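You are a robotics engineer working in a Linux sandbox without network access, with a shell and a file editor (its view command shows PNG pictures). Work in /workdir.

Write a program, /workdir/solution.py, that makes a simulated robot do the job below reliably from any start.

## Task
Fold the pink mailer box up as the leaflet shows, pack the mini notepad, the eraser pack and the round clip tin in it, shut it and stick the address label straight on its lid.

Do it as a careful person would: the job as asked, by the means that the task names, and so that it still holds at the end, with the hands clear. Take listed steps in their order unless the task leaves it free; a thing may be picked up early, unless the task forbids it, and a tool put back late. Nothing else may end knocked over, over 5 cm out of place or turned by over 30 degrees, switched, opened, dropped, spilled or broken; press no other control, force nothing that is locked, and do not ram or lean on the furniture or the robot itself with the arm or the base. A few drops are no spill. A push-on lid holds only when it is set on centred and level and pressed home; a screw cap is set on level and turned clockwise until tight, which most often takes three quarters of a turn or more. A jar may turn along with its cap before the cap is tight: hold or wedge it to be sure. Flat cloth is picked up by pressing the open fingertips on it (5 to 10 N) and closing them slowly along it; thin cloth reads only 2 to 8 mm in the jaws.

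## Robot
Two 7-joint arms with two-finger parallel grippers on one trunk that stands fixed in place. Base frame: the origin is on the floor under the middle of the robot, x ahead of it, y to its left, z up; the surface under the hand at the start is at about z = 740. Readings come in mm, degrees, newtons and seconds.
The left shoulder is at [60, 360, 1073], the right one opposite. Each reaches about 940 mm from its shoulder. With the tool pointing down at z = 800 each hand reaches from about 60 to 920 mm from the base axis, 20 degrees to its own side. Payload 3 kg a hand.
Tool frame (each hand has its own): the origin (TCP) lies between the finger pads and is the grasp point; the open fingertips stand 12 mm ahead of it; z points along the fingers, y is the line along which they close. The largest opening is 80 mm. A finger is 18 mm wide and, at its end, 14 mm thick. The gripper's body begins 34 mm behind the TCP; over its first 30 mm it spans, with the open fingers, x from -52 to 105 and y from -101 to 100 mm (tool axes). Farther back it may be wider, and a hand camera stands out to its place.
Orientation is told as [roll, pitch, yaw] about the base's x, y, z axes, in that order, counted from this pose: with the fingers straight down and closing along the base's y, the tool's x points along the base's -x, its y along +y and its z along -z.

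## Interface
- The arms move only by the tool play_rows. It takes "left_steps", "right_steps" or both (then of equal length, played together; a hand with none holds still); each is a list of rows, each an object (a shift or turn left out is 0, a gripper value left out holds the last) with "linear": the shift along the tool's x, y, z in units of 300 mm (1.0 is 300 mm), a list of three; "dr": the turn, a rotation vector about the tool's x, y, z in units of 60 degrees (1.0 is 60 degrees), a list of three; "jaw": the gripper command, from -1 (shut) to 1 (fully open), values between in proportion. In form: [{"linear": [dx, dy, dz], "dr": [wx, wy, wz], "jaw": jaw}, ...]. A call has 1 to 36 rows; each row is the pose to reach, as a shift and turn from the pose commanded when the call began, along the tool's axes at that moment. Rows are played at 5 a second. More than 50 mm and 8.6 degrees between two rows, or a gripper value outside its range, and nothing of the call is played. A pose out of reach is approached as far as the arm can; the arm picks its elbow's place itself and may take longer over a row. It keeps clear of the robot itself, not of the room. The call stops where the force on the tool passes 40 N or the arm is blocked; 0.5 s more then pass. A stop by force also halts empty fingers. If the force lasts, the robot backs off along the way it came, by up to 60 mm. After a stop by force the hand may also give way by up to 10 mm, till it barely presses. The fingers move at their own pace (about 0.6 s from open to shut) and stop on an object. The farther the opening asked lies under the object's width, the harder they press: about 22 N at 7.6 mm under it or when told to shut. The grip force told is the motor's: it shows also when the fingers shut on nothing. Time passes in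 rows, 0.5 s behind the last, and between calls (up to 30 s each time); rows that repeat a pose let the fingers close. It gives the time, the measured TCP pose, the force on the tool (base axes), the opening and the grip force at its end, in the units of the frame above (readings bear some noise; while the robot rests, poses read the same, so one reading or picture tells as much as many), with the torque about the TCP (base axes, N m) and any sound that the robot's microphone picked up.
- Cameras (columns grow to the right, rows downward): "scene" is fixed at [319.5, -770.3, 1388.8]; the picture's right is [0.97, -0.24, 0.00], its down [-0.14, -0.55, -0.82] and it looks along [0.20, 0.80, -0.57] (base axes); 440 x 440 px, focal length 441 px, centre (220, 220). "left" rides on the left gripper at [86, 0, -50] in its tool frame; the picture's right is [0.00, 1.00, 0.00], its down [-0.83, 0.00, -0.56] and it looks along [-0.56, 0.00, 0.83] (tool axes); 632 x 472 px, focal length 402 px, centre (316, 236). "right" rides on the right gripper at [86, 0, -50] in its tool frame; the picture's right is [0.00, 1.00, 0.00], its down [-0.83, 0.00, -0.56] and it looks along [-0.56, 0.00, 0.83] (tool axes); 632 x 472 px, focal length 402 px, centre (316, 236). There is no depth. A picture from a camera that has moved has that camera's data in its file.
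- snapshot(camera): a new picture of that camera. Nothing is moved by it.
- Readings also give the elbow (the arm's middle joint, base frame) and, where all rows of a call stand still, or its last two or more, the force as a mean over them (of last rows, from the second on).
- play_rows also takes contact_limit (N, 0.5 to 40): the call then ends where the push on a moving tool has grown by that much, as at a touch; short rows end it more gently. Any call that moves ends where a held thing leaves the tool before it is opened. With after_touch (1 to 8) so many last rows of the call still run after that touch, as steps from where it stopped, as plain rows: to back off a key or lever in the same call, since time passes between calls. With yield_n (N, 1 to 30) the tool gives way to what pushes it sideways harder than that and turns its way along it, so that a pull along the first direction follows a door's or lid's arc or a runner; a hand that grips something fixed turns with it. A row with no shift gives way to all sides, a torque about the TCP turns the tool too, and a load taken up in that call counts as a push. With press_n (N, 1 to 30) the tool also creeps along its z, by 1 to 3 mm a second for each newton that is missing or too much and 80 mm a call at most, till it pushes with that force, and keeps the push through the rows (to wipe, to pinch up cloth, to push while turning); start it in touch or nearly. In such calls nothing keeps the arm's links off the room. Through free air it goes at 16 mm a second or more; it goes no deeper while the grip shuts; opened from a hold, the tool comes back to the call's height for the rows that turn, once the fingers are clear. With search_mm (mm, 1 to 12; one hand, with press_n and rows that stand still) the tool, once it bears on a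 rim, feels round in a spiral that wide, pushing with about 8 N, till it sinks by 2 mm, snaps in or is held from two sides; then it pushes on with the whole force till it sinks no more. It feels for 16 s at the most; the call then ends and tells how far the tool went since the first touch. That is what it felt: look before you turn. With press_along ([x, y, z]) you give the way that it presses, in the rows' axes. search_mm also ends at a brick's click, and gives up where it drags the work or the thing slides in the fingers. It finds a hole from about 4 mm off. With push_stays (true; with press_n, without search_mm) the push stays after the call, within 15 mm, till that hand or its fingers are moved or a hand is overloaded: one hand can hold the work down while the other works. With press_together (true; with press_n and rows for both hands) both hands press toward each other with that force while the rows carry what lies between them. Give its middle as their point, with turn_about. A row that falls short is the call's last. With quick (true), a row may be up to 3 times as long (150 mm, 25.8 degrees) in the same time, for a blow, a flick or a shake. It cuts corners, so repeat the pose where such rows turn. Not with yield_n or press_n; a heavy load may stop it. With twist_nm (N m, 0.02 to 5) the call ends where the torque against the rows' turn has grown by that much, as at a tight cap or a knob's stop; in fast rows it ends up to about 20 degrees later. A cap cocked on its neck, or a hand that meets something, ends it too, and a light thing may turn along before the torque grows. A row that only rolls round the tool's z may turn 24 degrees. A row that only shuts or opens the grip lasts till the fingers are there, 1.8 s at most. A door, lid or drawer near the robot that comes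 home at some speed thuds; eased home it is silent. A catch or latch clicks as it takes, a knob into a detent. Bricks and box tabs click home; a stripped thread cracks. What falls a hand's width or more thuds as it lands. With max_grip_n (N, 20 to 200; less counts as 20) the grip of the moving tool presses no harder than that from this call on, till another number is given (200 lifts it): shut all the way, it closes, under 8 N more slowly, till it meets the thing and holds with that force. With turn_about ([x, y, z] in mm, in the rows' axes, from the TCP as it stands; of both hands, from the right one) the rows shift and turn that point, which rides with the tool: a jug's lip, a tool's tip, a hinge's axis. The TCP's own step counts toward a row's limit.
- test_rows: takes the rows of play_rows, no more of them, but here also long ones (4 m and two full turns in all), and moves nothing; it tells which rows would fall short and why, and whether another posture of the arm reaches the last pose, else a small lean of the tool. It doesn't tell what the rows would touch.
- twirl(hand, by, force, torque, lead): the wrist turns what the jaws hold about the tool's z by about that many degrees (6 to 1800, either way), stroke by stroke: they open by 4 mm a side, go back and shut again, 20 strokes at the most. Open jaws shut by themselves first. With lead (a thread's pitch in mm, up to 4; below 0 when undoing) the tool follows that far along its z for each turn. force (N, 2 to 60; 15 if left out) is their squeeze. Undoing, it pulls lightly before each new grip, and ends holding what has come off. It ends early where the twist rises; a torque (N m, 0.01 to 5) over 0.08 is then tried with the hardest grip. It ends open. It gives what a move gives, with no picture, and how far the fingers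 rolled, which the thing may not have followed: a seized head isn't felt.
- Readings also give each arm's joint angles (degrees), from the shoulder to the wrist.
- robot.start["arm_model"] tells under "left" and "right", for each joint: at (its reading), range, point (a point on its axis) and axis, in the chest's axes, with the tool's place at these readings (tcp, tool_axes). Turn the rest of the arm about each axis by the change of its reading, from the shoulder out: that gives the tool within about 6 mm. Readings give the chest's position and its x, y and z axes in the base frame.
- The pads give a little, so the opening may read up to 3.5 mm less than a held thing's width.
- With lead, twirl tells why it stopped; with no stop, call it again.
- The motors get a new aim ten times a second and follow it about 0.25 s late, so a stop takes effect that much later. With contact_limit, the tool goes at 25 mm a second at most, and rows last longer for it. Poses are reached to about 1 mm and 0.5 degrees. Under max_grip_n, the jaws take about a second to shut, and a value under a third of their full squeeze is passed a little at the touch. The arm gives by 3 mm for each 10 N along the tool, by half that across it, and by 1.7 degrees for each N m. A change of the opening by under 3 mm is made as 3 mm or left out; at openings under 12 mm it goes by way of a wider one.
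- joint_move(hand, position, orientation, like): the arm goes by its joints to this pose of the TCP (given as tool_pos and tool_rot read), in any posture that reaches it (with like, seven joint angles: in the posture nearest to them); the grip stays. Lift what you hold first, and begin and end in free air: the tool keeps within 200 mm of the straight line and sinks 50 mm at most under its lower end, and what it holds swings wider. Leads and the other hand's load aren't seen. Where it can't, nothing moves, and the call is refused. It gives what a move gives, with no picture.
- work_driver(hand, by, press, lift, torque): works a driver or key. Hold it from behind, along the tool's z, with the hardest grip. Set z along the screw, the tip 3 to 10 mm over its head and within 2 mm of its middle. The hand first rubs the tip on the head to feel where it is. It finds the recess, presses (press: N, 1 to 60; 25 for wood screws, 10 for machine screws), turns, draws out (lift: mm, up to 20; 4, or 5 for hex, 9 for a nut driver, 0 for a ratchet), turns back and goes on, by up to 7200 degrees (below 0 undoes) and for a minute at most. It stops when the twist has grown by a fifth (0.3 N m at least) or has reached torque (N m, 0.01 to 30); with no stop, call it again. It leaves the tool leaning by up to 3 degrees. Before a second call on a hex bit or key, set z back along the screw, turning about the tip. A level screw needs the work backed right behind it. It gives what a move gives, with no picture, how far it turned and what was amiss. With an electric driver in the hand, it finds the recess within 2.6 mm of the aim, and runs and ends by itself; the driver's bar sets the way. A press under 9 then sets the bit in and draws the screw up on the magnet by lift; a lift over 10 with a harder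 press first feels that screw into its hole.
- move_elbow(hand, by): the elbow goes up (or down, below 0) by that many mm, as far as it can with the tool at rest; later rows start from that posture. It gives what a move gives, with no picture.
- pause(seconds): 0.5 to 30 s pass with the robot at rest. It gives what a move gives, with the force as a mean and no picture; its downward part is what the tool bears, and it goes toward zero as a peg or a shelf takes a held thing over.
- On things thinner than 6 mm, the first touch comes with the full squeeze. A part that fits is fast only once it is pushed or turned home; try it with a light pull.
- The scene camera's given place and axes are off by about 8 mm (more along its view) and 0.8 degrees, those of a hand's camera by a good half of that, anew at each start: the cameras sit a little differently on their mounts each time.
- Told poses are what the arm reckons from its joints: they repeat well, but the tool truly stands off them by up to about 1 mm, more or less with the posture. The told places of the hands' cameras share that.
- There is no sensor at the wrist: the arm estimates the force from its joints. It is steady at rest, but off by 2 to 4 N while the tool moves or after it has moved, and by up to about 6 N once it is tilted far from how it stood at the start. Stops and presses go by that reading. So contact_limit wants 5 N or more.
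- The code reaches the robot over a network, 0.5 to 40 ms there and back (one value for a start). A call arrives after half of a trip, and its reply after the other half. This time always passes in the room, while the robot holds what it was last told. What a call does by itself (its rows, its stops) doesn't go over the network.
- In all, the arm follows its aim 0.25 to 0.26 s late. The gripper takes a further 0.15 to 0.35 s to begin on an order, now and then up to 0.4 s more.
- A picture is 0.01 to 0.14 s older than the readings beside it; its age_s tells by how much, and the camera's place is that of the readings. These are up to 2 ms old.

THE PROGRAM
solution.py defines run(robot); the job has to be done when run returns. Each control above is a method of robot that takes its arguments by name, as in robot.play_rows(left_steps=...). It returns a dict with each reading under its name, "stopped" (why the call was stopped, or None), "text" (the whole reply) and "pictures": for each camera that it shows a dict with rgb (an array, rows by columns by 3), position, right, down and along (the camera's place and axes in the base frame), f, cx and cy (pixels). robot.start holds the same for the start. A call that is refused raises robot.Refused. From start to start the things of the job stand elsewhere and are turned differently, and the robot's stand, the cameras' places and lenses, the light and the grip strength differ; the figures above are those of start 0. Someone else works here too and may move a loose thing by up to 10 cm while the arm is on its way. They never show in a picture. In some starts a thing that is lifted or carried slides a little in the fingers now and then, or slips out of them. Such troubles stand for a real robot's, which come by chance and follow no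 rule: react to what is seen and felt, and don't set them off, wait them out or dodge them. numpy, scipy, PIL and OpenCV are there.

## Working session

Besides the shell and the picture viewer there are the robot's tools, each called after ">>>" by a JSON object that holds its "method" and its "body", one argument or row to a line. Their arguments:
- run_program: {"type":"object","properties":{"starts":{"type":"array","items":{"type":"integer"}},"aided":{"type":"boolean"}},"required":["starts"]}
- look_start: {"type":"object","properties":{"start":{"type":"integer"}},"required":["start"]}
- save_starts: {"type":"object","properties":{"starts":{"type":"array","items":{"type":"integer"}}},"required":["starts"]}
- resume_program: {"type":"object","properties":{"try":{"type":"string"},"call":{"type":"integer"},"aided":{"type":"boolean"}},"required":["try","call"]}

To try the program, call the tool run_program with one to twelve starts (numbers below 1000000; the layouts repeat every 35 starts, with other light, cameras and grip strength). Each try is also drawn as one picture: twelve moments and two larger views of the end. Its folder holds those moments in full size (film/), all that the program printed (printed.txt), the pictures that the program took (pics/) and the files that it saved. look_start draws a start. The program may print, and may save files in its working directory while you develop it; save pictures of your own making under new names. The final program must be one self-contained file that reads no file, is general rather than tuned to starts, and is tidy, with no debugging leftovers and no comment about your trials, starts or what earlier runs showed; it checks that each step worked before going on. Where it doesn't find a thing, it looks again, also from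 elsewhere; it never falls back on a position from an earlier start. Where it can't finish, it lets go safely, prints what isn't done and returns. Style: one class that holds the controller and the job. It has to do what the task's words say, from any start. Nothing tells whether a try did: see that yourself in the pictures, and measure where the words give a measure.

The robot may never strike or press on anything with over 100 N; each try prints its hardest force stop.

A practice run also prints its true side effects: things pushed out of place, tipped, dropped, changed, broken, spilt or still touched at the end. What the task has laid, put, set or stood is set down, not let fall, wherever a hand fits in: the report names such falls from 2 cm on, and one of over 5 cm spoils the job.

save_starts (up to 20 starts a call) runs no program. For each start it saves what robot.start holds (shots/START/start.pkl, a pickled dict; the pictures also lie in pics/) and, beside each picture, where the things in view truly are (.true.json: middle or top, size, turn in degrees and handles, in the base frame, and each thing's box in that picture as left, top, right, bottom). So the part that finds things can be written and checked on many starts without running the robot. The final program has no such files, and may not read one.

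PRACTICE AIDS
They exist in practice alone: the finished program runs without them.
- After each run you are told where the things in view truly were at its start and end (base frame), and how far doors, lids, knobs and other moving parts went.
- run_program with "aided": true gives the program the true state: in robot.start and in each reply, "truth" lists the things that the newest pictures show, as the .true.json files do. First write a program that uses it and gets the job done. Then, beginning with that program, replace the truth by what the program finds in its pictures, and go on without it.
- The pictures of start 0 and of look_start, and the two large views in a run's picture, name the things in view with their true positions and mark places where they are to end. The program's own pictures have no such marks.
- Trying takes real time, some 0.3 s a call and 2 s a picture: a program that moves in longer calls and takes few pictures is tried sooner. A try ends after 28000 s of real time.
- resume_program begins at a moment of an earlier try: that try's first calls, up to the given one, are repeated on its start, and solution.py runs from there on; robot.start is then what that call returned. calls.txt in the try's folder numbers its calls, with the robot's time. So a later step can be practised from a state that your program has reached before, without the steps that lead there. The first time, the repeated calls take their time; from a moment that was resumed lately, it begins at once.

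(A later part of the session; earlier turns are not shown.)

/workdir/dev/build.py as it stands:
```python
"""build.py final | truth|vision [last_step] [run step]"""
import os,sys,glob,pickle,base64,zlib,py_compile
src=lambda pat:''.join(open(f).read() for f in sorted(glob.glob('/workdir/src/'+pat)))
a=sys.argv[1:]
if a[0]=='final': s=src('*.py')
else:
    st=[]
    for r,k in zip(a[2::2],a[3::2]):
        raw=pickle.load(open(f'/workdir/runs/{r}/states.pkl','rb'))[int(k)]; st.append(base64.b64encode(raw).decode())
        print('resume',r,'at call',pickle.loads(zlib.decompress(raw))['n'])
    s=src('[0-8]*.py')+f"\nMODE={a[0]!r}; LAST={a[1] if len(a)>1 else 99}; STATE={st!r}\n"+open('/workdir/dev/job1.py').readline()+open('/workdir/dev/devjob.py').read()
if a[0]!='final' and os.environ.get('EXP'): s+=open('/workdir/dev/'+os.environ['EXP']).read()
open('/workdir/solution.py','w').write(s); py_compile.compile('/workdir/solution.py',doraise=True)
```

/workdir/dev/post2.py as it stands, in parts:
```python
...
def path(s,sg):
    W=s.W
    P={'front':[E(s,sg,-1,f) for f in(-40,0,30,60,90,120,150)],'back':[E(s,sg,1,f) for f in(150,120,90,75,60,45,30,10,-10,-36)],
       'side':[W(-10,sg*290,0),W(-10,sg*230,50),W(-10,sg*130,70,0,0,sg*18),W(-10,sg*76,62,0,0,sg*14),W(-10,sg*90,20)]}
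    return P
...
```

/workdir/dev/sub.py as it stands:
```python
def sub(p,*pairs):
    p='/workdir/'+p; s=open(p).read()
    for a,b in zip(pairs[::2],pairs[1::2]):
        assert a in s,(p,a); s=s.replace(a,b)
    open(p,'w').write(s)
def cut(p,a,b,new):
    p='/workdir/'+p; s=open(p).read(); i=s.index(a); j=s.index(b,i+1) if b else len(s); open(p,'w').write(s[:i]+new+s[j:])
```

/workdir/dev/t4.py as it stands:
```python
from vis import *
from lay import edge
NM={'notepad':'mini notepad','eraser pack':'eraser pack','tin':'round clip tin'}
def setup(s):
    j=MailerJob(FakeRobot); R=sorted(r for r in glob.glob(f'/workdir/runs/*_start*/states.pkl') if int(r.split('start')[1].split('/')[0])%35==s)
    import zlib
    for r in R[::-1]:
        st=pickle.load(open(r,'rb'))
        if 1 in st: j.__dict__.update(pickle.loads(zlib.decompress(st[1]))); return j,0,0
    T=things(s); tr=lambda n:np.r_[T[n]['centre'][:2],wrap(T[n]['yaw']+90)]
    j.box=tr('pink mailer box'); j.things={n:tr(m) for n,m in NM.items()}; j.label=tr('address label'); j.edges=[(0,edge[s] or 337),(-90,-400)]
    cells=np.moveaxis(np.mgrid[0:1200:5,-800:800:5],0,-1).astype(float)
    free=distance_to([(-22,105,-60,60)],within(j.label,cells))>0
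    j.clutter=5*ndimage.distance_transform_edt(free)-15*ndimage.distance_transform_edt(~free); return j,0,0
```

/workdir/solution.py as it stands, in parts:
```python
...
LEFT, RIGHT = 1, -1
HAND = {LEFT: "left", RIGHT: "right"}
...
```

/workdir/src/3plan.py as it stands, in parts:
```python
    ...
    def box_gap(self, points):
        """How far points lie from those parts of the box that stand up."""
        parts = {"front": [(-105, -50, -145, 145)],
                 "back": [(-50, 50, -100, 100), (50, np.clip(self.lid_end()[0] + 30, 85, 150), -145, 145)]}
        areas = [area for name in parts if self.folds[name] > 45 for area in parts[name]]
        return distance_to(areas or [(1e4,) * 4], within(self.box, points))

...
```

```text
truly, at the end (base frame, mm): address label middle [538.0, -34.0, 810.0], turned -88.0 degrees; pink mailer box left wall top middle [539.0, 76.0, 811.0], turned to 87.4 degrees (shut 90.0, open 0.0); pink mailer box right wall top middle [542.0, -104.0, 811.0], turned to 87.7 degrees (shut 90.0, open 0.0); pink mailer box left lid wing middle [541.0, 64.0, 783.0], turned to 98.7 degrees (shut 90.0, open 0.0); pink mailer box left outer wall middle [539.0, 79.0, 776.0], turned to 89.6 degrees (shut 90.0, open 0.0); pink mailer box right outer wall middle [542.0, -108.0, 776.0], turned to 89.6 degrees (shut 90.0, open 0.0); pink mailer box right lid wing middle [543.0, -90.0, 783.0], turned to 103.0 degrees (shut 90.0, open 0.0); pink mailer box left inner wall middle [539.0, 72.0, 777.0], turned to 92.0 degrees (shut 90.0, open 0.0); pink mailer box right inner wall middle [542.0, -101.0, 777.0], turned to 91.7 degrees (shut 90.0, open 0.0); pink mailer box lid middle [541.0, -14.0, 808.0], turned to 91.5 degrees (shut 90.0,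 open 0.0); pink mailer box front wall middle [483.0, -15.0, 776.0], turned to 89.4 degrees (shut 90.0, open 0.0); pink mailer box tuck flap middle [486.0, -15.0, 775.0], turned to 88.1 degrees (shut 90.0, open 0.0); pink mailer box back wall middle [596.0, -13.0, 776.0], turned to 90.9 degrees (shut 90.0, open 0.0); label feeder middle [662.0, -357.0, 777.0], turned -71.0 degrees
truly, parts that move: pink mailer box right inner wall turns from 90 (shut) to 0 (open) degrees: 0 at the start, 0 to 141 on the way, 91.7 at the end; pink mailer box right wall top turns from 90 (shut) to 0 (open) degrees: 0 at the start, 0 to 89.4 on the way, 87.7 at the end; pink mailer box right outer wall turns from 90 (shut) to 0 (open) degrees: -0 at the start, -0 to 90.4 on the way, 89.6 at the end; pink mailer box right front ear turns from 90 (shut) to 0 (open) degrees: -0 at the start, -41.7 to 156.6 on the way, 89.5 at the end; pink mailer box right back ear turns from 90 (shut) to 0 (open) degrees: 0 at the start, -43.4 to 152.5 on the way, 89.5 at the end; pink mailer box right lid wing turns from 90 (shut) to 0 (open) degrees: 0 at the start, 0 to 172 on the way, 103 at the end; pink mailer box front wall turns from 90 (shut) to 0 (open) degrees: 0 at the start, 0 to 152.6 on the way, 89.4 at the end; pink mailer box left inner wall turns from 90 (shut) to 0 (open) degrees: 0 at the start, -0.2 to 141.1 on the way, 92 at the end

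start 2076: the program ran to its end; ended at 1208 s after 594 calls; force stops 0; side effects: none; picture: runs/104_start2076/film.png
truly, at the start (base frame, mm): pink mailer box middle [472.0, -76.0, 741.0], turned -113.0 degrees; mini notepad middle [436.0, 158.0, 748.0], turned 2.0 degrees; pink mailer box inside top [476.0, -77.0, 743.0], turned -113.0 degrees; eraser pack middle [727.0, 188.0, 748.0], turned -33.0 degrees; round clip tin middle [527.0, 208.0, 748.0], turned 122.0 degrees; address label middle [592.0, -417.0, 815.0], turned -71.0 degrees; pink mailer box left inner wall middle [551.0, 111.0, 741.0], turned to 0.0 degrees (shut 90.0, open 0.0); pink mailer box left wall top middle [537.0, 77.0, 741.0], turned to 0.0 degrees (shut 90.0, open 0.0); pink mailer box left front ear middle [434.0, 65.0, 741.0], turned to -0.0 degrees (shut 90.0, open 0.0); pink mailer box left outer wall middle [522.0, 42.0, 741.0], turned to -0.0 degrees (shut 90.0, open 0.0); pink mailer box right lid wing middle [596.0, -245.0, 741.0], turned to 0.0 degrees (shut 90.0, open 0.0); label feeder middle [632.0, -403.0, 777.0], turned -71.0 degrees; pink mailer box lid middle [638.0, -146.0, 741.0], turned to -0.0 degrees (shut 90.0, open 0.0); pink mailer box right back ear middle [510.0, -216.0, 741.0], turned to 0.0 degrees (shut 90.0, open 0.0); pink mailer box tuck flap middle [717.0, -179.0, 741.0], turned to -0.0 degrees (shut 90.0, open 0.0); pink mailer box left back ear middle [599.0, -4.0, 741.0], turned to 0.0 degrees (shut 90.0, open 0.0)
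truly, at the end (base frame, mm): address label middle [495.0, -59.0, 810.0], turned -93.0 degrees; pink mailer box left wall top middle [499.0, 50.0, 811.0], turned to 86.0 degrees (shut 90.0, open 0.0); pink mailer box right wall top middle [492.0, -130.0, 810.0], turned to 90.5 degrees (shut 90.0, open 0.0); pink mailer box left lid wing middle [500.0, 38.0, 783.0], turned to 97.8 degrees (shut 90.0, open 0.0); pink mailer box right outer wall middle [492.0, -134.0, 776.0], turned to 89.6 degrees (shut 90.0, open 0.0); pink mailer box left outer wall middle [499.0, 53.0, 776.0], turned to 89.6 degrees (shut 90.0, open 0.0); pink mailer box right lid wing middle [494.0, -116.0, 783.0], turned to 103.1 degrees (shut 90.0, open 0.0); pink mailer box left inner wall middle [499.0, 46.0, 777.0], turned to 93.4 degrees (shut 90.0, open 0.0); pink mailer box right inner wall middle [492.0, -127.0, 776.0], turned to 88.9 degrees (shut 90.0, open 0.0); pink mailer box lid middle [496.0, -40.0, 808.0], turned to 91.5 degrees (shut 90.0, open 0.0); pink mailer box front wall middle [439.0, -38.0, 776.0], turned to 89.4 degrees (shut 90.0, open 0.0); pink mailer box tuck flap middle [442.0, -38.0, 775.0], turned to 88.1 degrees (shut 90.0, open 0.0); pink mailer box back wall middle [551.0, -42.0, 776.0], turned to 90.9 degrees (shut 90.0, open 0.0); label feeder middle [632.0, -403.0, 777.0], turned -71.0 degrees
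truly, parts that move: pink mailer box left inner wall turns from 90 (shut) to 0 (open) degrees: 0 at the start, -0.1 to 139.7 on the way, 93.4 at the end; pink mailer box left wall top turns from 90 (shut) to 0 (open) degrees: 0 at the start, -0.5 to 89.5 on the way, 86 at the end; pink mailer box left front ear turns from 90 (shut) to 0 (open) degrees: -0 at the start, -44.5 to 148 on the way, 89.5 at the end; pink mailer box left outer wall turns from 90 (shut) to 0 (open) degrees: -0 at the start, -0.1 to 90.4 on the way, 89.6 at the end; pink mailer box right lid wing turns from 90 (shut) to 0 (open) degrees: 0 at the start, 0 to 172 on the way, 103.1 at the end; pink mailer box lid turns from 90 (shut) to 0 (open) degrees: -0 at the start, -3 to 91.5 on the way, 91.5 at the end; pink mailer box right back ear turns from 90 (shut) to 0 (open) degrees: 0 at the start, -44.1 to 154.5 on the way, 89.5 at the end; pink mailer box tuck flap turns from 90 (shut) to 0 (open) degrees: -0 at the start, -0 to 114.8 on the way, 88.1 at the end
raise the front wall: stopped in row 5 (left hand): the held thing left the tool; the commanded pose is now the measured one
pack the notepad: the notepad is out of reach, so close to the box
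pack the notepad: the notepad is out of reach, so close to the box

start 2077: the program ran to its end; ended at 1319 s after 641 calls; force stops 1, the hardest at 40 N; side effects: none; picture: runs/104_start2077/film.png
truly, at the start (base frame, mm): pink mailer box middle [517.0, -5.0, 741.0], turned -96.0 degrees; mini notepad middle [710.0, 215.0, 748.0], turned 125.0 degrees; pink mailer box inside top [521.0, -6.0, 743.0], turned -96.0 degrees; eraser pack middle [719.0, 318.0, 748.0], turned 36.0 degrees; round clip tin middle [494.0, 319.0, 748.0], turned 13.0 degrees; pink mailer box left inner wall middle [539.0, 197.0, 741.0], turned to 0.0 degrees (shut 90.0, open 0.0); pink mailer box right back ear middle [594.0, -129.0, 741.0], turned to 0.0 degrees (shut 90.0, open 0.0); pink mailer box right lid wing middle [685.0, -132.0, 741.0], turned to 0.0 degrees (shut 90.0, open 0.0); pink mailer box left wall top middle [535.0, 160.0, 741.0], turned to 0.0 degrees (shut 90.0, open 0.0); pink mailer box right outer wall middle [503.0, -132.0, 741.0], turned to -0.0 degrees (shut 90.0, open 0.0); pink mailer box right wall top middle [499.0, -170.0, 741.0], turned to 0.0 degrees (shut 90.0, open 0.0); pink mailer box right inner wall middle [495.0, -207.0, 741.0], turned to 0.0 degrees (shut 90.0, open 0.0); pink mailer box back wall middle [608.0, -15.0, 741.0], turned to -0.0 degrees (shut 90.0, open 0.0); pink mailer box left outer wall middle [531.0, 122.0, 741.0], turned to -0.0 degrees (shut 90.0, open 0.0); pink mailer box left front ear middle [441.0, 119.0, 741.0], turned to -0.0 degrees (shut 90.0, open 0.0); pink mailer box lid middle [697.0, -25.0, 741.0], turned to -0.0 degrees (shut 90.0, open 0.0)
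truly, at the end (base frame, mm): address label middle [534.0, -80.0, 810.0], turned -93.0 degrees; pink mailer box right wall top middle [523.0, -150.0, 811.0], turned to 87.8 degrees (shut 90.0, open 0.0); pink mailer box left wall top middle [534.0, 30.0, 811.0], turned to 87.0 degrees (shut 90.0, open 0.0); pink mailer box right outer wall middle [523.0, -153.0, 776.0], turned to 89.6 degrees (shut 90.0, open 0.0); pink mailer box right lid wing middle [526.0, -136.0, 783.0], turned to 103.1 degrees (shut 90.0, open 0.0); pink mailer box left lid wing middle [535.0, 18.0, 783.0], turned to 98.6 degrees (shut 90.0, open 0.0); pink mailer box left outer wall middle [534.0, 33.0, 776.0], turned to 89.6 degrees (shut 90.0, open 0.0); pink mailer box right inner wall middle [523.0, -146.0, 777.0], turned to 91.6 degrees (shut 90.0, open 0.0); pink mailer box left inner wall middle [533.0, 26.0, 777.0], turned to 92.4 degrees (shut 90.0, open 0.0); label feeder middle [491.0, -386.0, 777.0], turned -74.0 degrees; pink mailer box lid middle [529.0, -60.0, 808.0], turned to 91.5 degrees (shut 90.0, open 0.0); pink mailer box front wall middle [472.0, -57.0, 776.0], turned to 89.4 degrees (shut 90.0, open 0.0); pink mailer box tuck flap middle [475.0, -57.0, 775.0], turned to 88.1 degrees (shut 90.0, open 0.0); pink mailer box back wall middle [584.0, -63.0, 776.0], turned to 90.9 degrees (shut 90.0, open 0.0); purple drawer frame middle [445.0, -540.0, 763.0], turned -90.0 degrees; yellow drawer frame middle [570.0, -540.0, 763.0], turned -90.0 degrees
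truly, parts that move: pink mailer box left inner wall turns from 90 (shut) to 0 (open) degrees: 0 at the start, -0.1 to 140.6 on the way, 92.4 at the end; pink mailer box right back ear turns from 90 (shut) to 0 (open) degrees: 0 at the start, -45 to 155.5 on the way, 89.5 at the end; pink mailer box right lid wing turns from 90 (shut) to 0 (open) degrees: 0 at the start, 0 to 172 on the way, 103.1 at the end; pink mailer box left wall top turns from 90 (shut) to 0 (open) degrees: 0 at the start, -0.5 to 89.4 on the way, 87 at the end; pink mailer box right outer wall turns from 90 (shut) to 0 (open) degrees: -0 at the start, -0.1 to 90.4 on the way, 89.6 at the end; pink mailer box right wall top turns from 90 (shut) to 0 (open) degrees: 0 at the start, 0 to 89.6 on the way, 87.8 at the end; pink mailer box right inner wall turns from 90 (shut) to 0 (open) degrees: 0 at the start, 0 to 140.6 on the way, 91.6 at the end; pink mailer box back wall turns from 90 (shut) to 0 (open) degrees: -0 at the start, -0 to 153.6 on the way, 90.9 at the end

start 2078: the program ran to its end; ended at 1055 s after 483 calls; force stops 0; side effects: none; picture: runs/104_start2078/film.png
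truly, at the start (base frame, mm): pink mailer box middle [487.0, -73.0, 741.0], turned -109.0 degrees; mini notepad middle [689.0, 95.0, 748.0], turned -141.0 degrees; pink mailer box inside top [491.0, -74.0, 743.0], turned -109.0 degrees; eraser pack middle [711.0, 227.0, 748.0], turned 167.0 degrees; round clip tin middle [424.0, 213.0, 748.0], turned -21.0 degrees; pink mailer box right lid wing middle [623.0, -233.0, 741.0], turned to 0.0 degrees (shut 90.0, open 0.0); pink mailer box left inner wall middle [552.0, 120.0, 741.0], turned to 0.0 degrees (shut 90.0, open 0.0); pink mailer box right back ear middle [535.0, -211.0, 741.0], turned to 0.0 degrees (shut 90.0, open 0.0); pink mailer box left wall top middle [540.0, 84.0, 741.0], turned to 0.0 degrees (shut 90.0, open 0.0); pink mailer box lid middle [658.0, -131.0, 741.0], turned to -0.0 degrees (shut 90.0, open 0.0); pink mailer box tuck flap middle [739.0, -159.0, 741.0], turned to -0.0 degrees (shut 90.0, open 0.0); pink mailer box left outer wall middle [528.0, 48.0, 741.0], turned to -0.0 degrees (shut 90.0, open 0.0); pink mailer box back wall middle [573.0, -102.0, 741.0], turned to -0.0 degrees (shut 90.0, open 0.0); pink mailer box left front ear middle [439.0, 65.0, 741.0], turned to -0.0 degrees (shut 90.0, open 0.0); pink mailer box left back ear middle [609.0, 7.0, 741.0], turned to 0.0 degrees (shut 90.0, open 0.0); pink mailer box right outer wall middle [446.0, -194.0, 741.0], turned to -0.0 degrees (shut 90.0, open 0.0)
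truly, at the end (base frame, mm): address label middle [557.0, -39.0, 810.0], turned -87.0 degrees; pink mailer box right wall top middle [553.0, -111.0, 811.0], turned to 88.0 degrees (shut 90.0, open 0.0); pink mailer box left wall top middle [545.0, 70.0, 811.0], turned to 85.4 degrees (shut 90.0, open 0.0); pink mailer box left lid wing middle [547.0, 58.0, 783.0], turned to 97.7 degrees (shut 90.0, open 0.0); pink mailer box right outer wall middle [553.0, -114.0, 776.0], turned to 89.6 degrees (shut 90.0, open 0.0); pink mailer box right lid wing middle [554.0, -97.0, 783.0], turned to 103.0 degrees (shut 90.0, open 0.0); pink mailer box left outer wall middle [545.0, 73.0, 776.0], turned to 89.6 degrees (shut 90.0, open 0.0); pink mailer box right inner wall middle [553.0, -107.0, 777.0], turned to 91.4 degrees (shut 90.0, open 0.0); pink mailer box left inner wall middle [545.0, 66.0, 777.0], turned to 94.0 degrees (shut 90.0, open 0.0); pink mailer box lid middle [549.0, -20.0, 808.0], turned to 91.5 degrees (shut 90.0, open 0.0); pink mailer box front wall middle [492.0, -23.0, 776.0], turned to 89.4 degrees (shut 90.0, open 0.0); pink mailer box tuck flap middle [495.0, -23.0, 775.0], turned to 88.1 degrees (shut 90.0, open 0.0); pink mailer box back wall middle [605.0, -18.0, 776.0], turned to 90.9 degrees (shut 90.0, open 0.0); label feeder middle [485.0, -490.0, 777.0], turned -110.0 degrees; leaflet middle [929.0, -151.0, 873.0], turned -91.0 degrees
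truly, parts that move: pink mailer box right lid wing turns from 90 (shut) to 0 (open) degrees: 0 at the start, 0 to 172 on the way, 103 at the end; pink mailer box left inner wall turns from 90 (shut) to 0 (open) degrees: 0 at the start, -0.2 to 140.7 on the way, 94 at the end; pink mailer box right back ear turns from 90 (shut) to 0 (open) degrees: 0 at the start, -43.8 to 152.7 on the way, 89.5 at the end; pink mailer box left wall top turns from 90 (shut) to 0 (open) degrees: 0 at the start, -0.6 to 88.8 on the way, 85.4 at the end; pink mailer box lid turns from 90 (shut) to 0 (open) degrees: -0 at the start, -1.6 to 91.5 on the way, 91.5 at the end; pink mailer box tuck flap turns from 90 (shut) to 0 (open) degrees: -0 at the start, -0 to 114.8 on the way, 88.1 at the end; pink mailer box left outer wall turns from 90 (shut) to 0 (open) degrees: -0 at the start, -0.1 to 90.4 on the way, 89.6 at the end; pink mailer box back wall turns from 90 (shut) to 0 (open) degrees: -0 at the start, -0 to 153.2 on the way, 90.9 at the end

start 2096: the program ran to its end; ended at 1410 s after 695 calls; force stops 2, the hardest at 40 N; side effects: none; picture: runs/104_start2096/film.png
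truly, at the start (base frame, mm): pink mailer box middle [558.0, -160.0, 741.0], turned -98.0 degrees; mini notepad middle [495.0, 79.0, 748.0], turned -114.0 degrees; pink mailer box inside top [562.0, -161.0, 743.0], turned -98.0 degrees; eraser pack middle [585.0, 172.0, 748.0], turned 176.0 degrees; round clip tin middle [714.0, 140.0, 748.0], turned 112.0 degrees; address label middle [557.0, -497.0, 815.0], turned -76.0 degrees; pink mailer box right inner wall middle [529.0, -361.0, 741.0], turned to 0.0 degrees (shut 90.0, open 0.0); pink mailer box right wall top middle [535.0, -324.0, 741.0], turned to 0.0 degrees (shut 90.0, open 0.0); pink mailer box right outer wall middle [540.0, -287.0, 741.0], turned to -0.0 degrees (shut 90.0, open 0.0); pink mailer box right front ear middle [453.0, -261.0, 741.0], turned to -0.0 degrees (shut 90.0, open 0.0); label feeder middle [598.0, -487.0, 777.0], turned -76.0 degrees; pink mailer box right back ear middle [630.0, -287.0, 741.0], turned to 0.0 degrees (shut 90.0, open 0.0); pink mailer box front wall middle [468.0, -147.0, 741.0], turned to 0.0 degrees (shut 90.0, open 0.0); pink mailer box right lid wing middle [721.0, -292.0, 741.0], turned to 0.0 degrees (shut 90.0, open 0.0); pink mailer box back wall middle [648.0, -173.0, 741.0], turned to -0.0 degrees (shut 90.0, open 0.0); pink mailer box lid middle [737.0, -186.0, 741.0], turned to -0.0 degrees (shut 90.0, open 0.0)
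truly, at the end (base frame, mm): address label middle [565.0, -119.0, 810.0], turned -92.0 degrees; pink mailer box right wall top middle [554.0, -188.0, 811.0], turned to 88.1 degrees (shut 90.0, open 0.0); pink mailer box left wall top middle [565.0, -8.0, 811.0], turned to 85.9 degrees (shut 90.0, open 0.0); pink mailer box right lid wing middle [556.0, -175.0, 783.0], turned to 103.1 degrees (shut 90.0, open 0.0); pink mailer box right outer wall middle [553.0, -192.0, 776.0], turned to 89.6 degrees (shut 90.0, open 0.0); pink mailer box right inner wall middle [554.0, -185.0, 777.0], turned to 91.3 degrees (shut 90.0, open 0.0); pink mailer box lid middle [560.0, -98.0, 808.0], turned to 91.5 degrees (shut 90.0, open 0.0); pink mailer box left outer wall middle [565.0, -5.0, 776.0], turned to 89.6 degrees (shut 90.0, open 0.0); pink mailer box left lid wing middle [566.0, -20.0, 783.0], turned to 97.3 degrees (shut 90.0, open 0.0); pink mailer box left inner wall middle [565.0, -12.0, 777.0], turned to 93.5 degrees (shut 90.0, open 0.0); pink mailer box front wall middle [503.0, -95.0, 776.0], turned to 89.4 degrees (shut 90.0, open 0.0); pink mailer box tuck flap middle [506.0, -95.0, 775.0], turned to 88.1 degrees (shut 90.0, open 0.0); pink mailer box back wall middle [615.0, -102.0, 776.0], turned to 90.9 degrees (shut 90.0, open 0.0); label feeder middle [598.0, -487.0, 777.0], turned -76.0 degrees
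truly, parts that move: pink mailer box right inner wall turns from 90 (shut) to 0 (open) degrees: 0 at the start, -0.1 to 139.5 on the way, 91.3 at the end; pink mailer box right wall top turns from 90 (shut) to 0 (open) degrees: 0 at the start, -0.1 to 89.3 on the way, 88.1 at the end; pink mailer box right outer wall turns from 90 (shut) to 0 (open) degrees: -0 at the start, -0 to 90.4 on the way, 89.6 at the end; pink mailer box right front ear turns from 90 (shut) to 0 (open) degrees: -0 at the start, -41.4 to 163.5 on the way, 90 at the end; pink mailer box right back ear turns from 90 (shut) to 0 (open) degrees: 0 at the start, -44.6 to 153.4 on the way, 89.5 at the end; pink mailer box front wall turns from 90 (shut) to 0 (open) degrees: 0 at the start, -0.1 to 152.7 on the way, 89.4 at the end; pink mailer box right lid wing turns from 90 (shut) to 0 (open) degrees: 0 at the start, 0 to 172 on the way, 103.1 at the end; pink mailer box back wall turns from 90 (shut) to 0 (open) degrees: -0 at the start, -0 to 153.5 on the way, 90.9 at the end
fold the left wall: stopped in row 4 (left hand): the force on the tool passed its limit at 40 N (the readings are from after the stop); the commanded pose is now the measured one
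fold the left wall: the finger does not meet the edge of the blank
```

```bash
cd /workdir && mkdir -p bak && cp solution.py bak/final_104.py && rm -rf bak/src_104 && cp -r src bak/src_104 && ls runs/104_start2066 runs/104_start2066/film && ls runs/104_start2066/pics | tail -12 && for d in runs/104_start*; do echo $d; cat $d/printed.txt; done
```

```text
runs/104_start2066:
calls.txt
film
film.png
pics
printed.txt
solution.py

runs/104_start2066/film:
00_0s.png
01_48s.png
02_82s.png
03_123s.png
04_176s.png
05_247s.png
06_345s.png
07_475s.png
08_658s.png
09_779s.png
10_918s.png
11_1067s.png
505_right.json
505_right.png
508_right.json
508_right.png
526_left.json
526_left.png
527_right.json
527_right.png
543_left.json
543_left.png
544_right.json
544_right.png
runs/104_start2066
runs/104_start2068
runs/104_start2069
runs/104_start2072
runs/104_start2073
pack the eraser pack: stopped in row 4 (left hand): the held thing left the tool; the commanded pose is now the measured one
runs/104_start2075
runs/104_start2076
raise the front wall: stopped in row 5 (left hand): the held thing left the tool; the commanded pose is now the measured one
pack the notepad: the notepad is out of reach, so close to the box
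pack the notepad: the notepad is out of reach, so close to the box
runs/104_start2077
runs/104_start2078
runs/104_start2096
fold the left wall: stopped in row 4 (left hand): the force on the tool passed its limit at 40 N (the readings are from after the stop); the commanded pose is now the measured one
fold the left wall: the finger does not meet the edge of the blank
```

```bash
cd /workdir && python - <<'EOF'
import glob, os
from PIL import Image, ImageDraw
rows=[]
ds=sorted(glob.glob('runs/104_start*'))
W,H=316,236
sheet=Image.new('RGB',(W*5,H*4))
for i,d in enumerate(ds):
    L=sorted(glob.glob(d+'/pics/*_left.png'),key=lambda p:int(os.path.basename(p).split('_')[0]))
    # the last picture, and the one from before the flaps were folded
    for r,p in enumerate((L[-5],L[-1])):
        im=Image.open(p).convert('RGB').resize((W,H),Image.LANCZOS)
        ImageDraw.Draw(im).text((4,4),d[-4:]+' '+os.path.basename(p),fill=(255,255,0))
        sheet.paste(im,((i%5)*W,((i//5)*2+r)*H))
sheet.save('/tmp/ends104.png')
EOF
```

```text
(no output)
```

View /tmp/ends104.png

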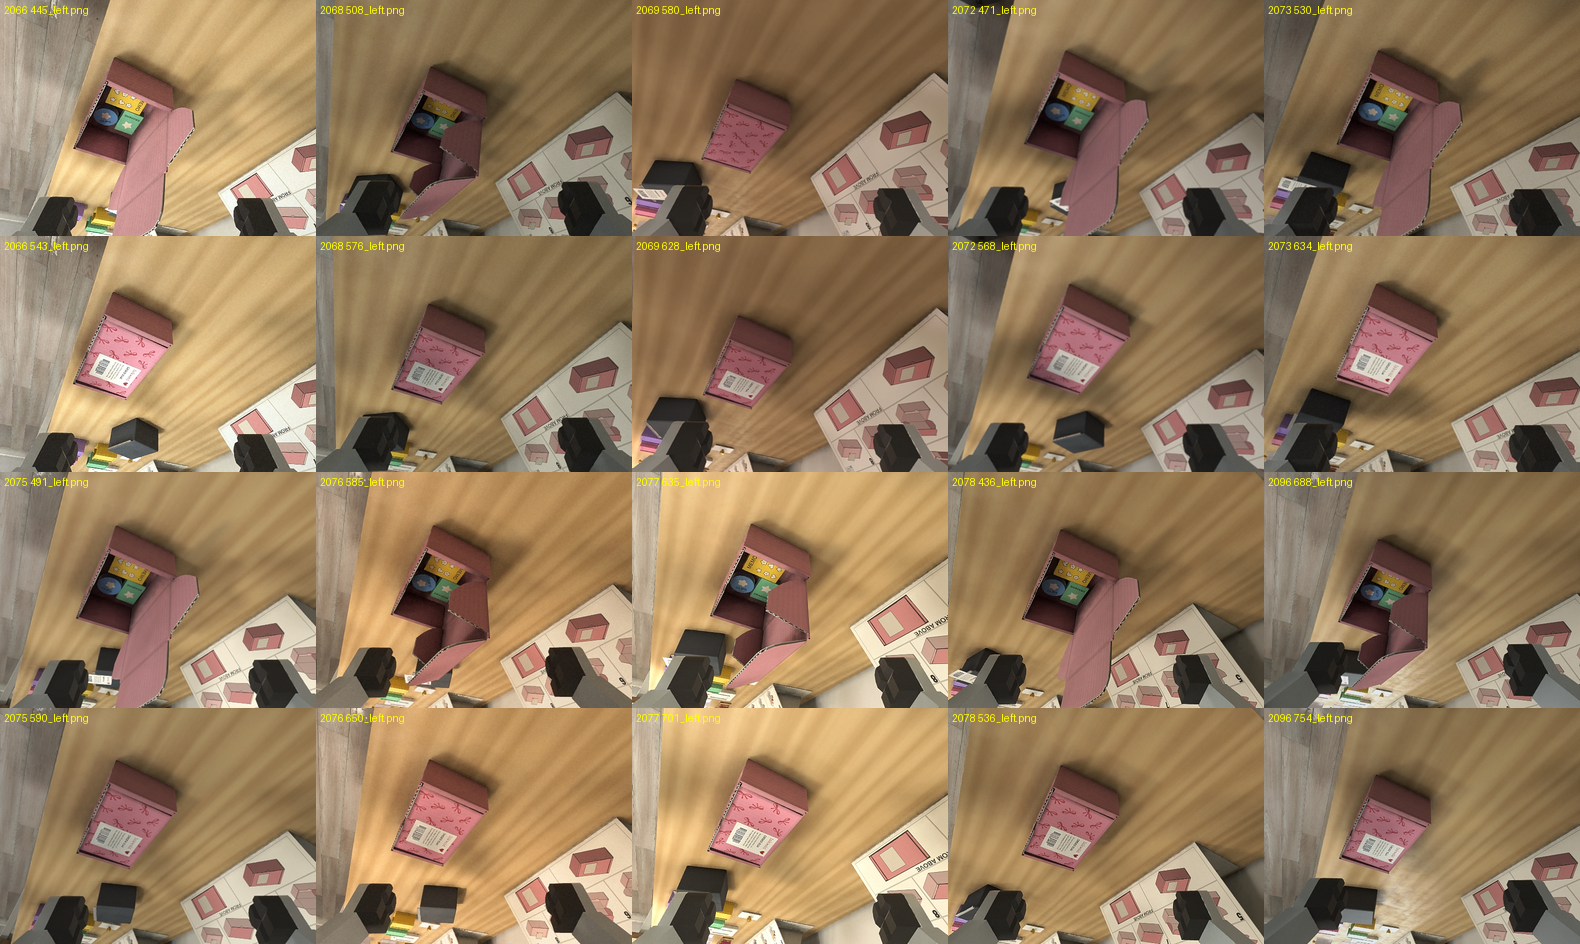

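```bash
cd /workdir && python - <<'EOF'
import glob, os
from PIL import Image, ImageDraw
W,H=316,236
d='runs/104_start2069'
L=sorted(glob.glob(d+'/pics/*_left.png'),key=lambda p:int(os.path.basename(p).split('_')[0]))
sheet=Image.new('RGB',(W*5,H*2))
for i,p in enumerate(L[-10:]):
    im=Image.open(p).convert('RGB').resize((W,H),Image.LANCZOS)
    ImageDraw.Draw(im).text((4,4),os.path.basename(p),fill=(255,255,0))
    sheet.paste(im,((i%5)*W,(i//5)*H))
sheet.save('/tmp/a.png')
EOF
for s in 2073 2076 2077 2096; do echo == $s; grep -n -i -E "stop|left the|thud|reach" runs/104_start$s/calls.txt | grep -v "contact" | cut -c1-200 | head -30; done; head -5 runs/104_start2073/calls.txt
```

```text
== 2073
== 2076
== 2077
== 2096
1 1.6 s play_rows
2 1.6 s snapshot
3 1.6 s snapshot
4 5.3 s play_rows
5 5.3 s snapshot
```

View /tmp/a.png

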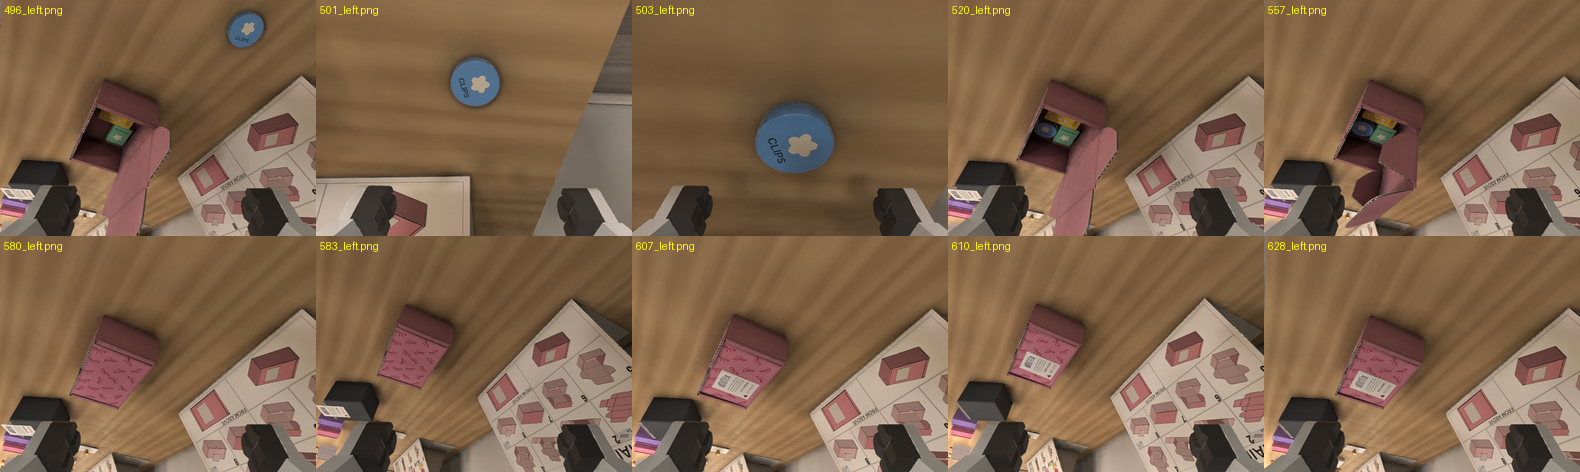

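```bash
cd /workdir && cat > dev/sheet.py <<'EOF'
import glob, os, sys
from PIL import Image, ImageDraw
d,lo,hi=sys.argv[1],int(sys.argv[2]),int(sys.argv[3]); cam=sys.argv[4] if len(sys.argv)>4 else '*'
n=lambda p:int(os.path.basename(p).split('_')[0])
L=[p for p in sorted(glob.glob(f'runs/{d}/pics/*_{cam}.png'),key=n) if lo<=n(p)<=hi][:20]
W,H=316,236
sheet=Image.new('RGB',(W*5,H*((len(L)+4)//5)))
for i,p in enumerate(L):
    im=Image.open(p).convert('RGB').resize((W,H),Image.LANCZOS)
    ImageDraw.Draw(im).text((4,4),os.path.basename(p),fill=(255,255,0))
    sheet.paste(im,((i%5)*W,(i//5)*H))
sheet.save(sys.argv[5] if len(sys.argv)>5 else '/tmp/a.png')
EOF
ls runs/104_start2076/pics/*_left.png | sed 's/.*\///;s/_left.png//' | tr '\n' ' '; echo; ls runs/104_start2096/pics/*_left.png | sed 's/.*\///;s/_left.png//' | tr '\n' ' '; python dev/sheet.py 104_start2076 380 530 left
```

```text
000 002 006 009 013 016 022 025 037 041 062 082 100 171 189 194 196 199 201 212 217 219 230 242 334 361 370 415 436 444 455 462 474 482 484 500 506 508 524 529 531 548 585 608 630 633 650 
000 002 006 009 013 016 020 035 055 078 092 159 174 179 181 192 204 307 322 324 345 360 381 390 413 444 459 461 471 482 572 586 588 605 610 612 628 633 635 652 688 711 733 736 754 
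```

View /tmp/a.png

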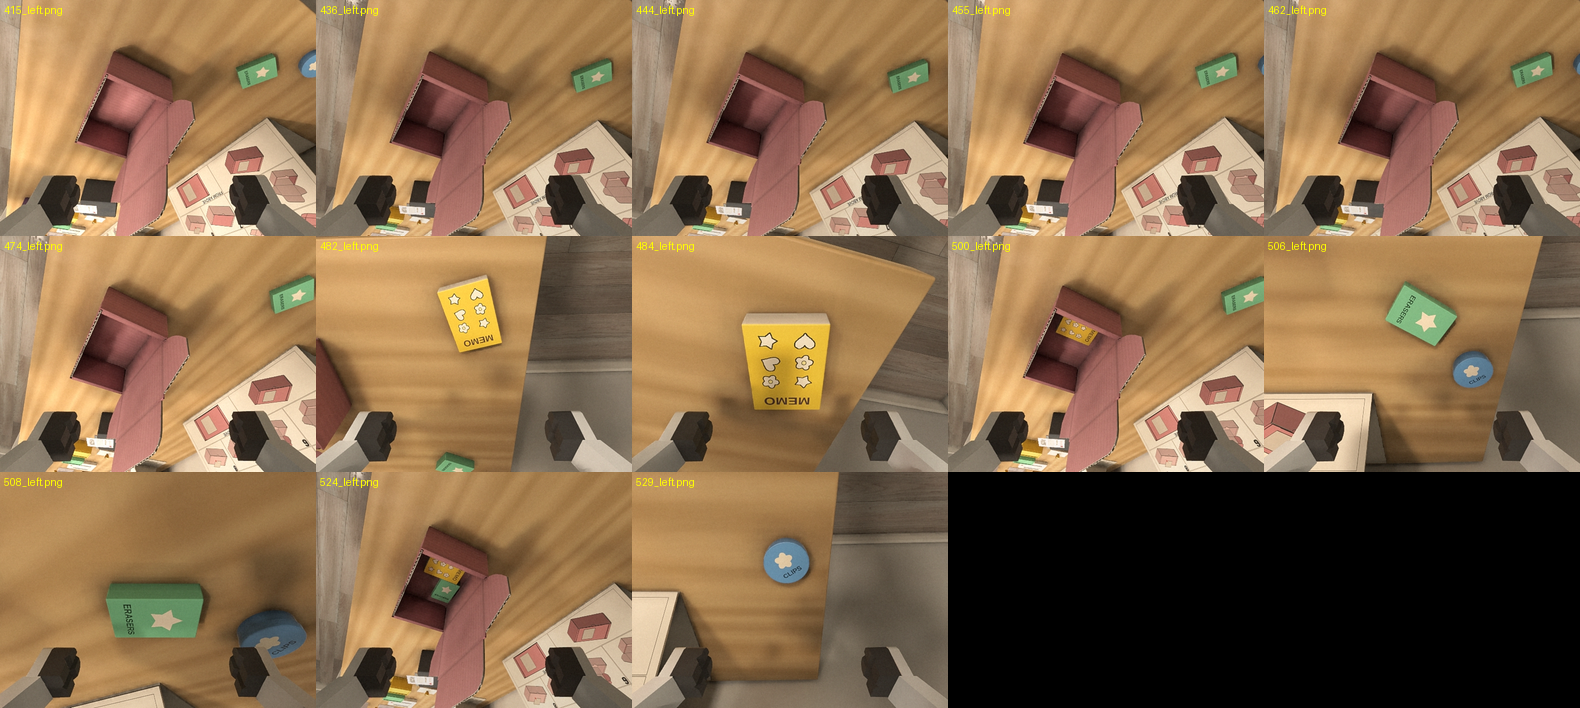

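```bash
cd /workdir && python dev/sheet.py 104_start2096 378 575 left; sed -n 412,462p runs/104_start2096/calls.txt | tr '\n' ';'
```

```text
412 844.8 s play_rows;413 845.9 s play_rows;414 846.8 s play_rows;415 848.5 s play_rows;416 850.3 s play_rows;417 851.6 s play_rows;418 855.9 s play_rows;419 858.6 s play_rows;420 858.6 s snapshot;421 858.8 s snapshot;422 861.1 s play_rows;423 863.6 s play_rows;424 865.0 s play_rows;425 867.1 s play_rows;426 869.6 s play_rows;427 871.5 s play_rows;428 872.7 s play_rows;429 874.2 s play_rows;430 876.3 s play_rows;431 876.3 s snapshot;432 876.4 s snapshot;433 880.5 s play_rows;434 882.9 s joint_move;435 884.1 s joint_move;436 886.6 s play_rows;437 889.6 s play_rows;438 892.0 s joint_move;439 893.3 s joint_move;440 894.6 s joint_move;441 897.3 s play_rows;442 900.6 s play_rows;443 902.0 s play_rows;444 902.9 s play_rows;445 904.8 s play_rows;446 908.6 s play_rows;447 910.9 s play_rows;448 914.4 s play_rows;449 917.1 s play_rows;450 919.4 s play_rows;451 921.0 s play_rows;452 923.0 s play_rows;453 925.4 s play_rows;454 926.4 s play_rows;455 929.7 s play_rows;456 930.8 s play_rows;457 935.5 s play_rows;458 938.6 s play_rows;459 945.2 s play_rows;460 947.7 s play_rows;461 949.3 s play_rows;462 952.5 s play_rows;
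```

View /tmp/a.png

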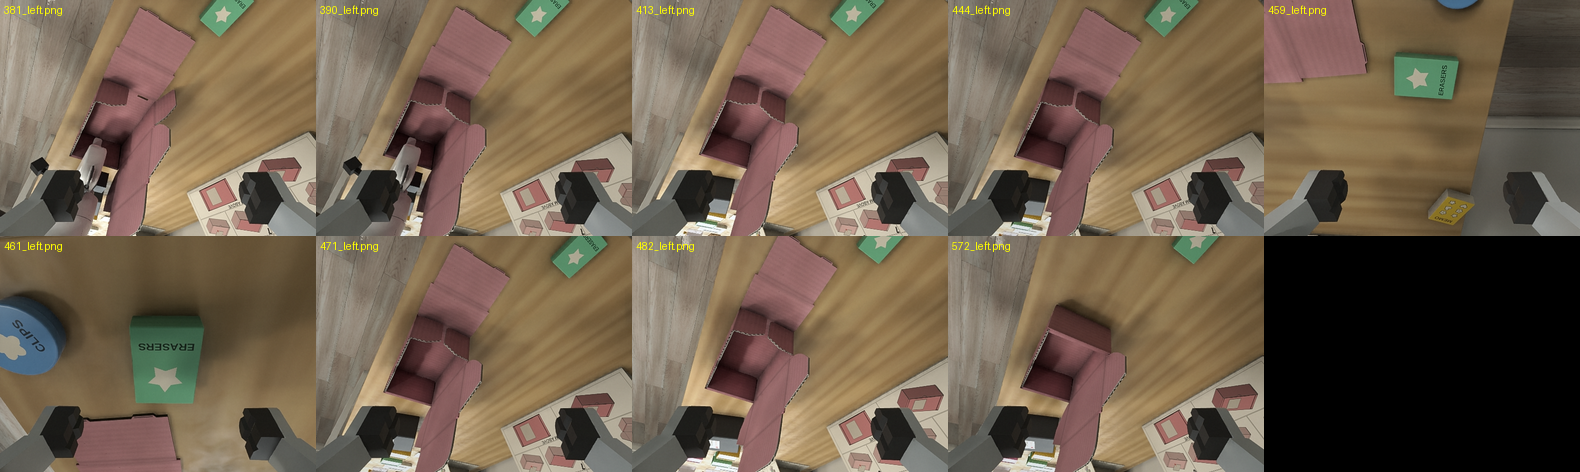

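```bash
cd /workdir && python - <<'EOF'
import sys
sys.path.insert(0,'dev')
from sub import sub
sub('src/3plan.py',
'''        parts = {"front": [(-105, -50, -145, 145)],
''',
'''        ears = [side * (100 if self.folds[HAND[side] + " wall"] > 45 else 145) for side in (RIGHT, LEFT)]
        parts = {"front": [(-105, -50, *ears)],
''')
EOF
python dev/build.py vision >/dev/null; (KIN=0 timeout 250 python dev/dry.py 14 16 > /tmp/d1.txt 2>&1 &) ; KIN=0 timeout 250 python dev/dry.py 11 17 > /tmp/d2.txt 2>&1; sleep 5; cat /tmp/d1.txt /tmp/d2.txt; python dev/build.py final; diff solution.py bak/final_104.py; awk 'length>120' solution.py | wc -l
```

```text
11 [473.2 -75.6 -22.7] park not [800. 250.] c443,-76,-8 c433,-28,7 park tin [670. 260.] >533,-4,-3 >493,-4,-3
  t=947 
17 [ 434.4 -124.5   11.7] c424,-124,12 c414,-124,7 c394,-124,-3 park not [800. 210.] >414,-40,-3 park era [690. 210.] >534,32,-3 >424,8,42 >524,-64,-3 park tin [440. 200.]
  t=1074 
748,749c748
<         ears = [side * (100 if self.folds[HAND[side] + " wall"] > 45 else 145) for side in (RIGHT, LEFT)]
<         parts = {"front": [(-105, -50, *ears)],
---
>         parts = {"front": [(-105, -50, -145, 145)],
0
```

```bash
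cd /workdir && sleep 10; cat /tmp/d1.txt; pgrep -fa dry.py; python -c "import ast;ast.parse(open('solution.py').read())"; grep -c "log" solution.py
```

```text
18154 timeout 250 python dev/dry.py 14 16
5
```

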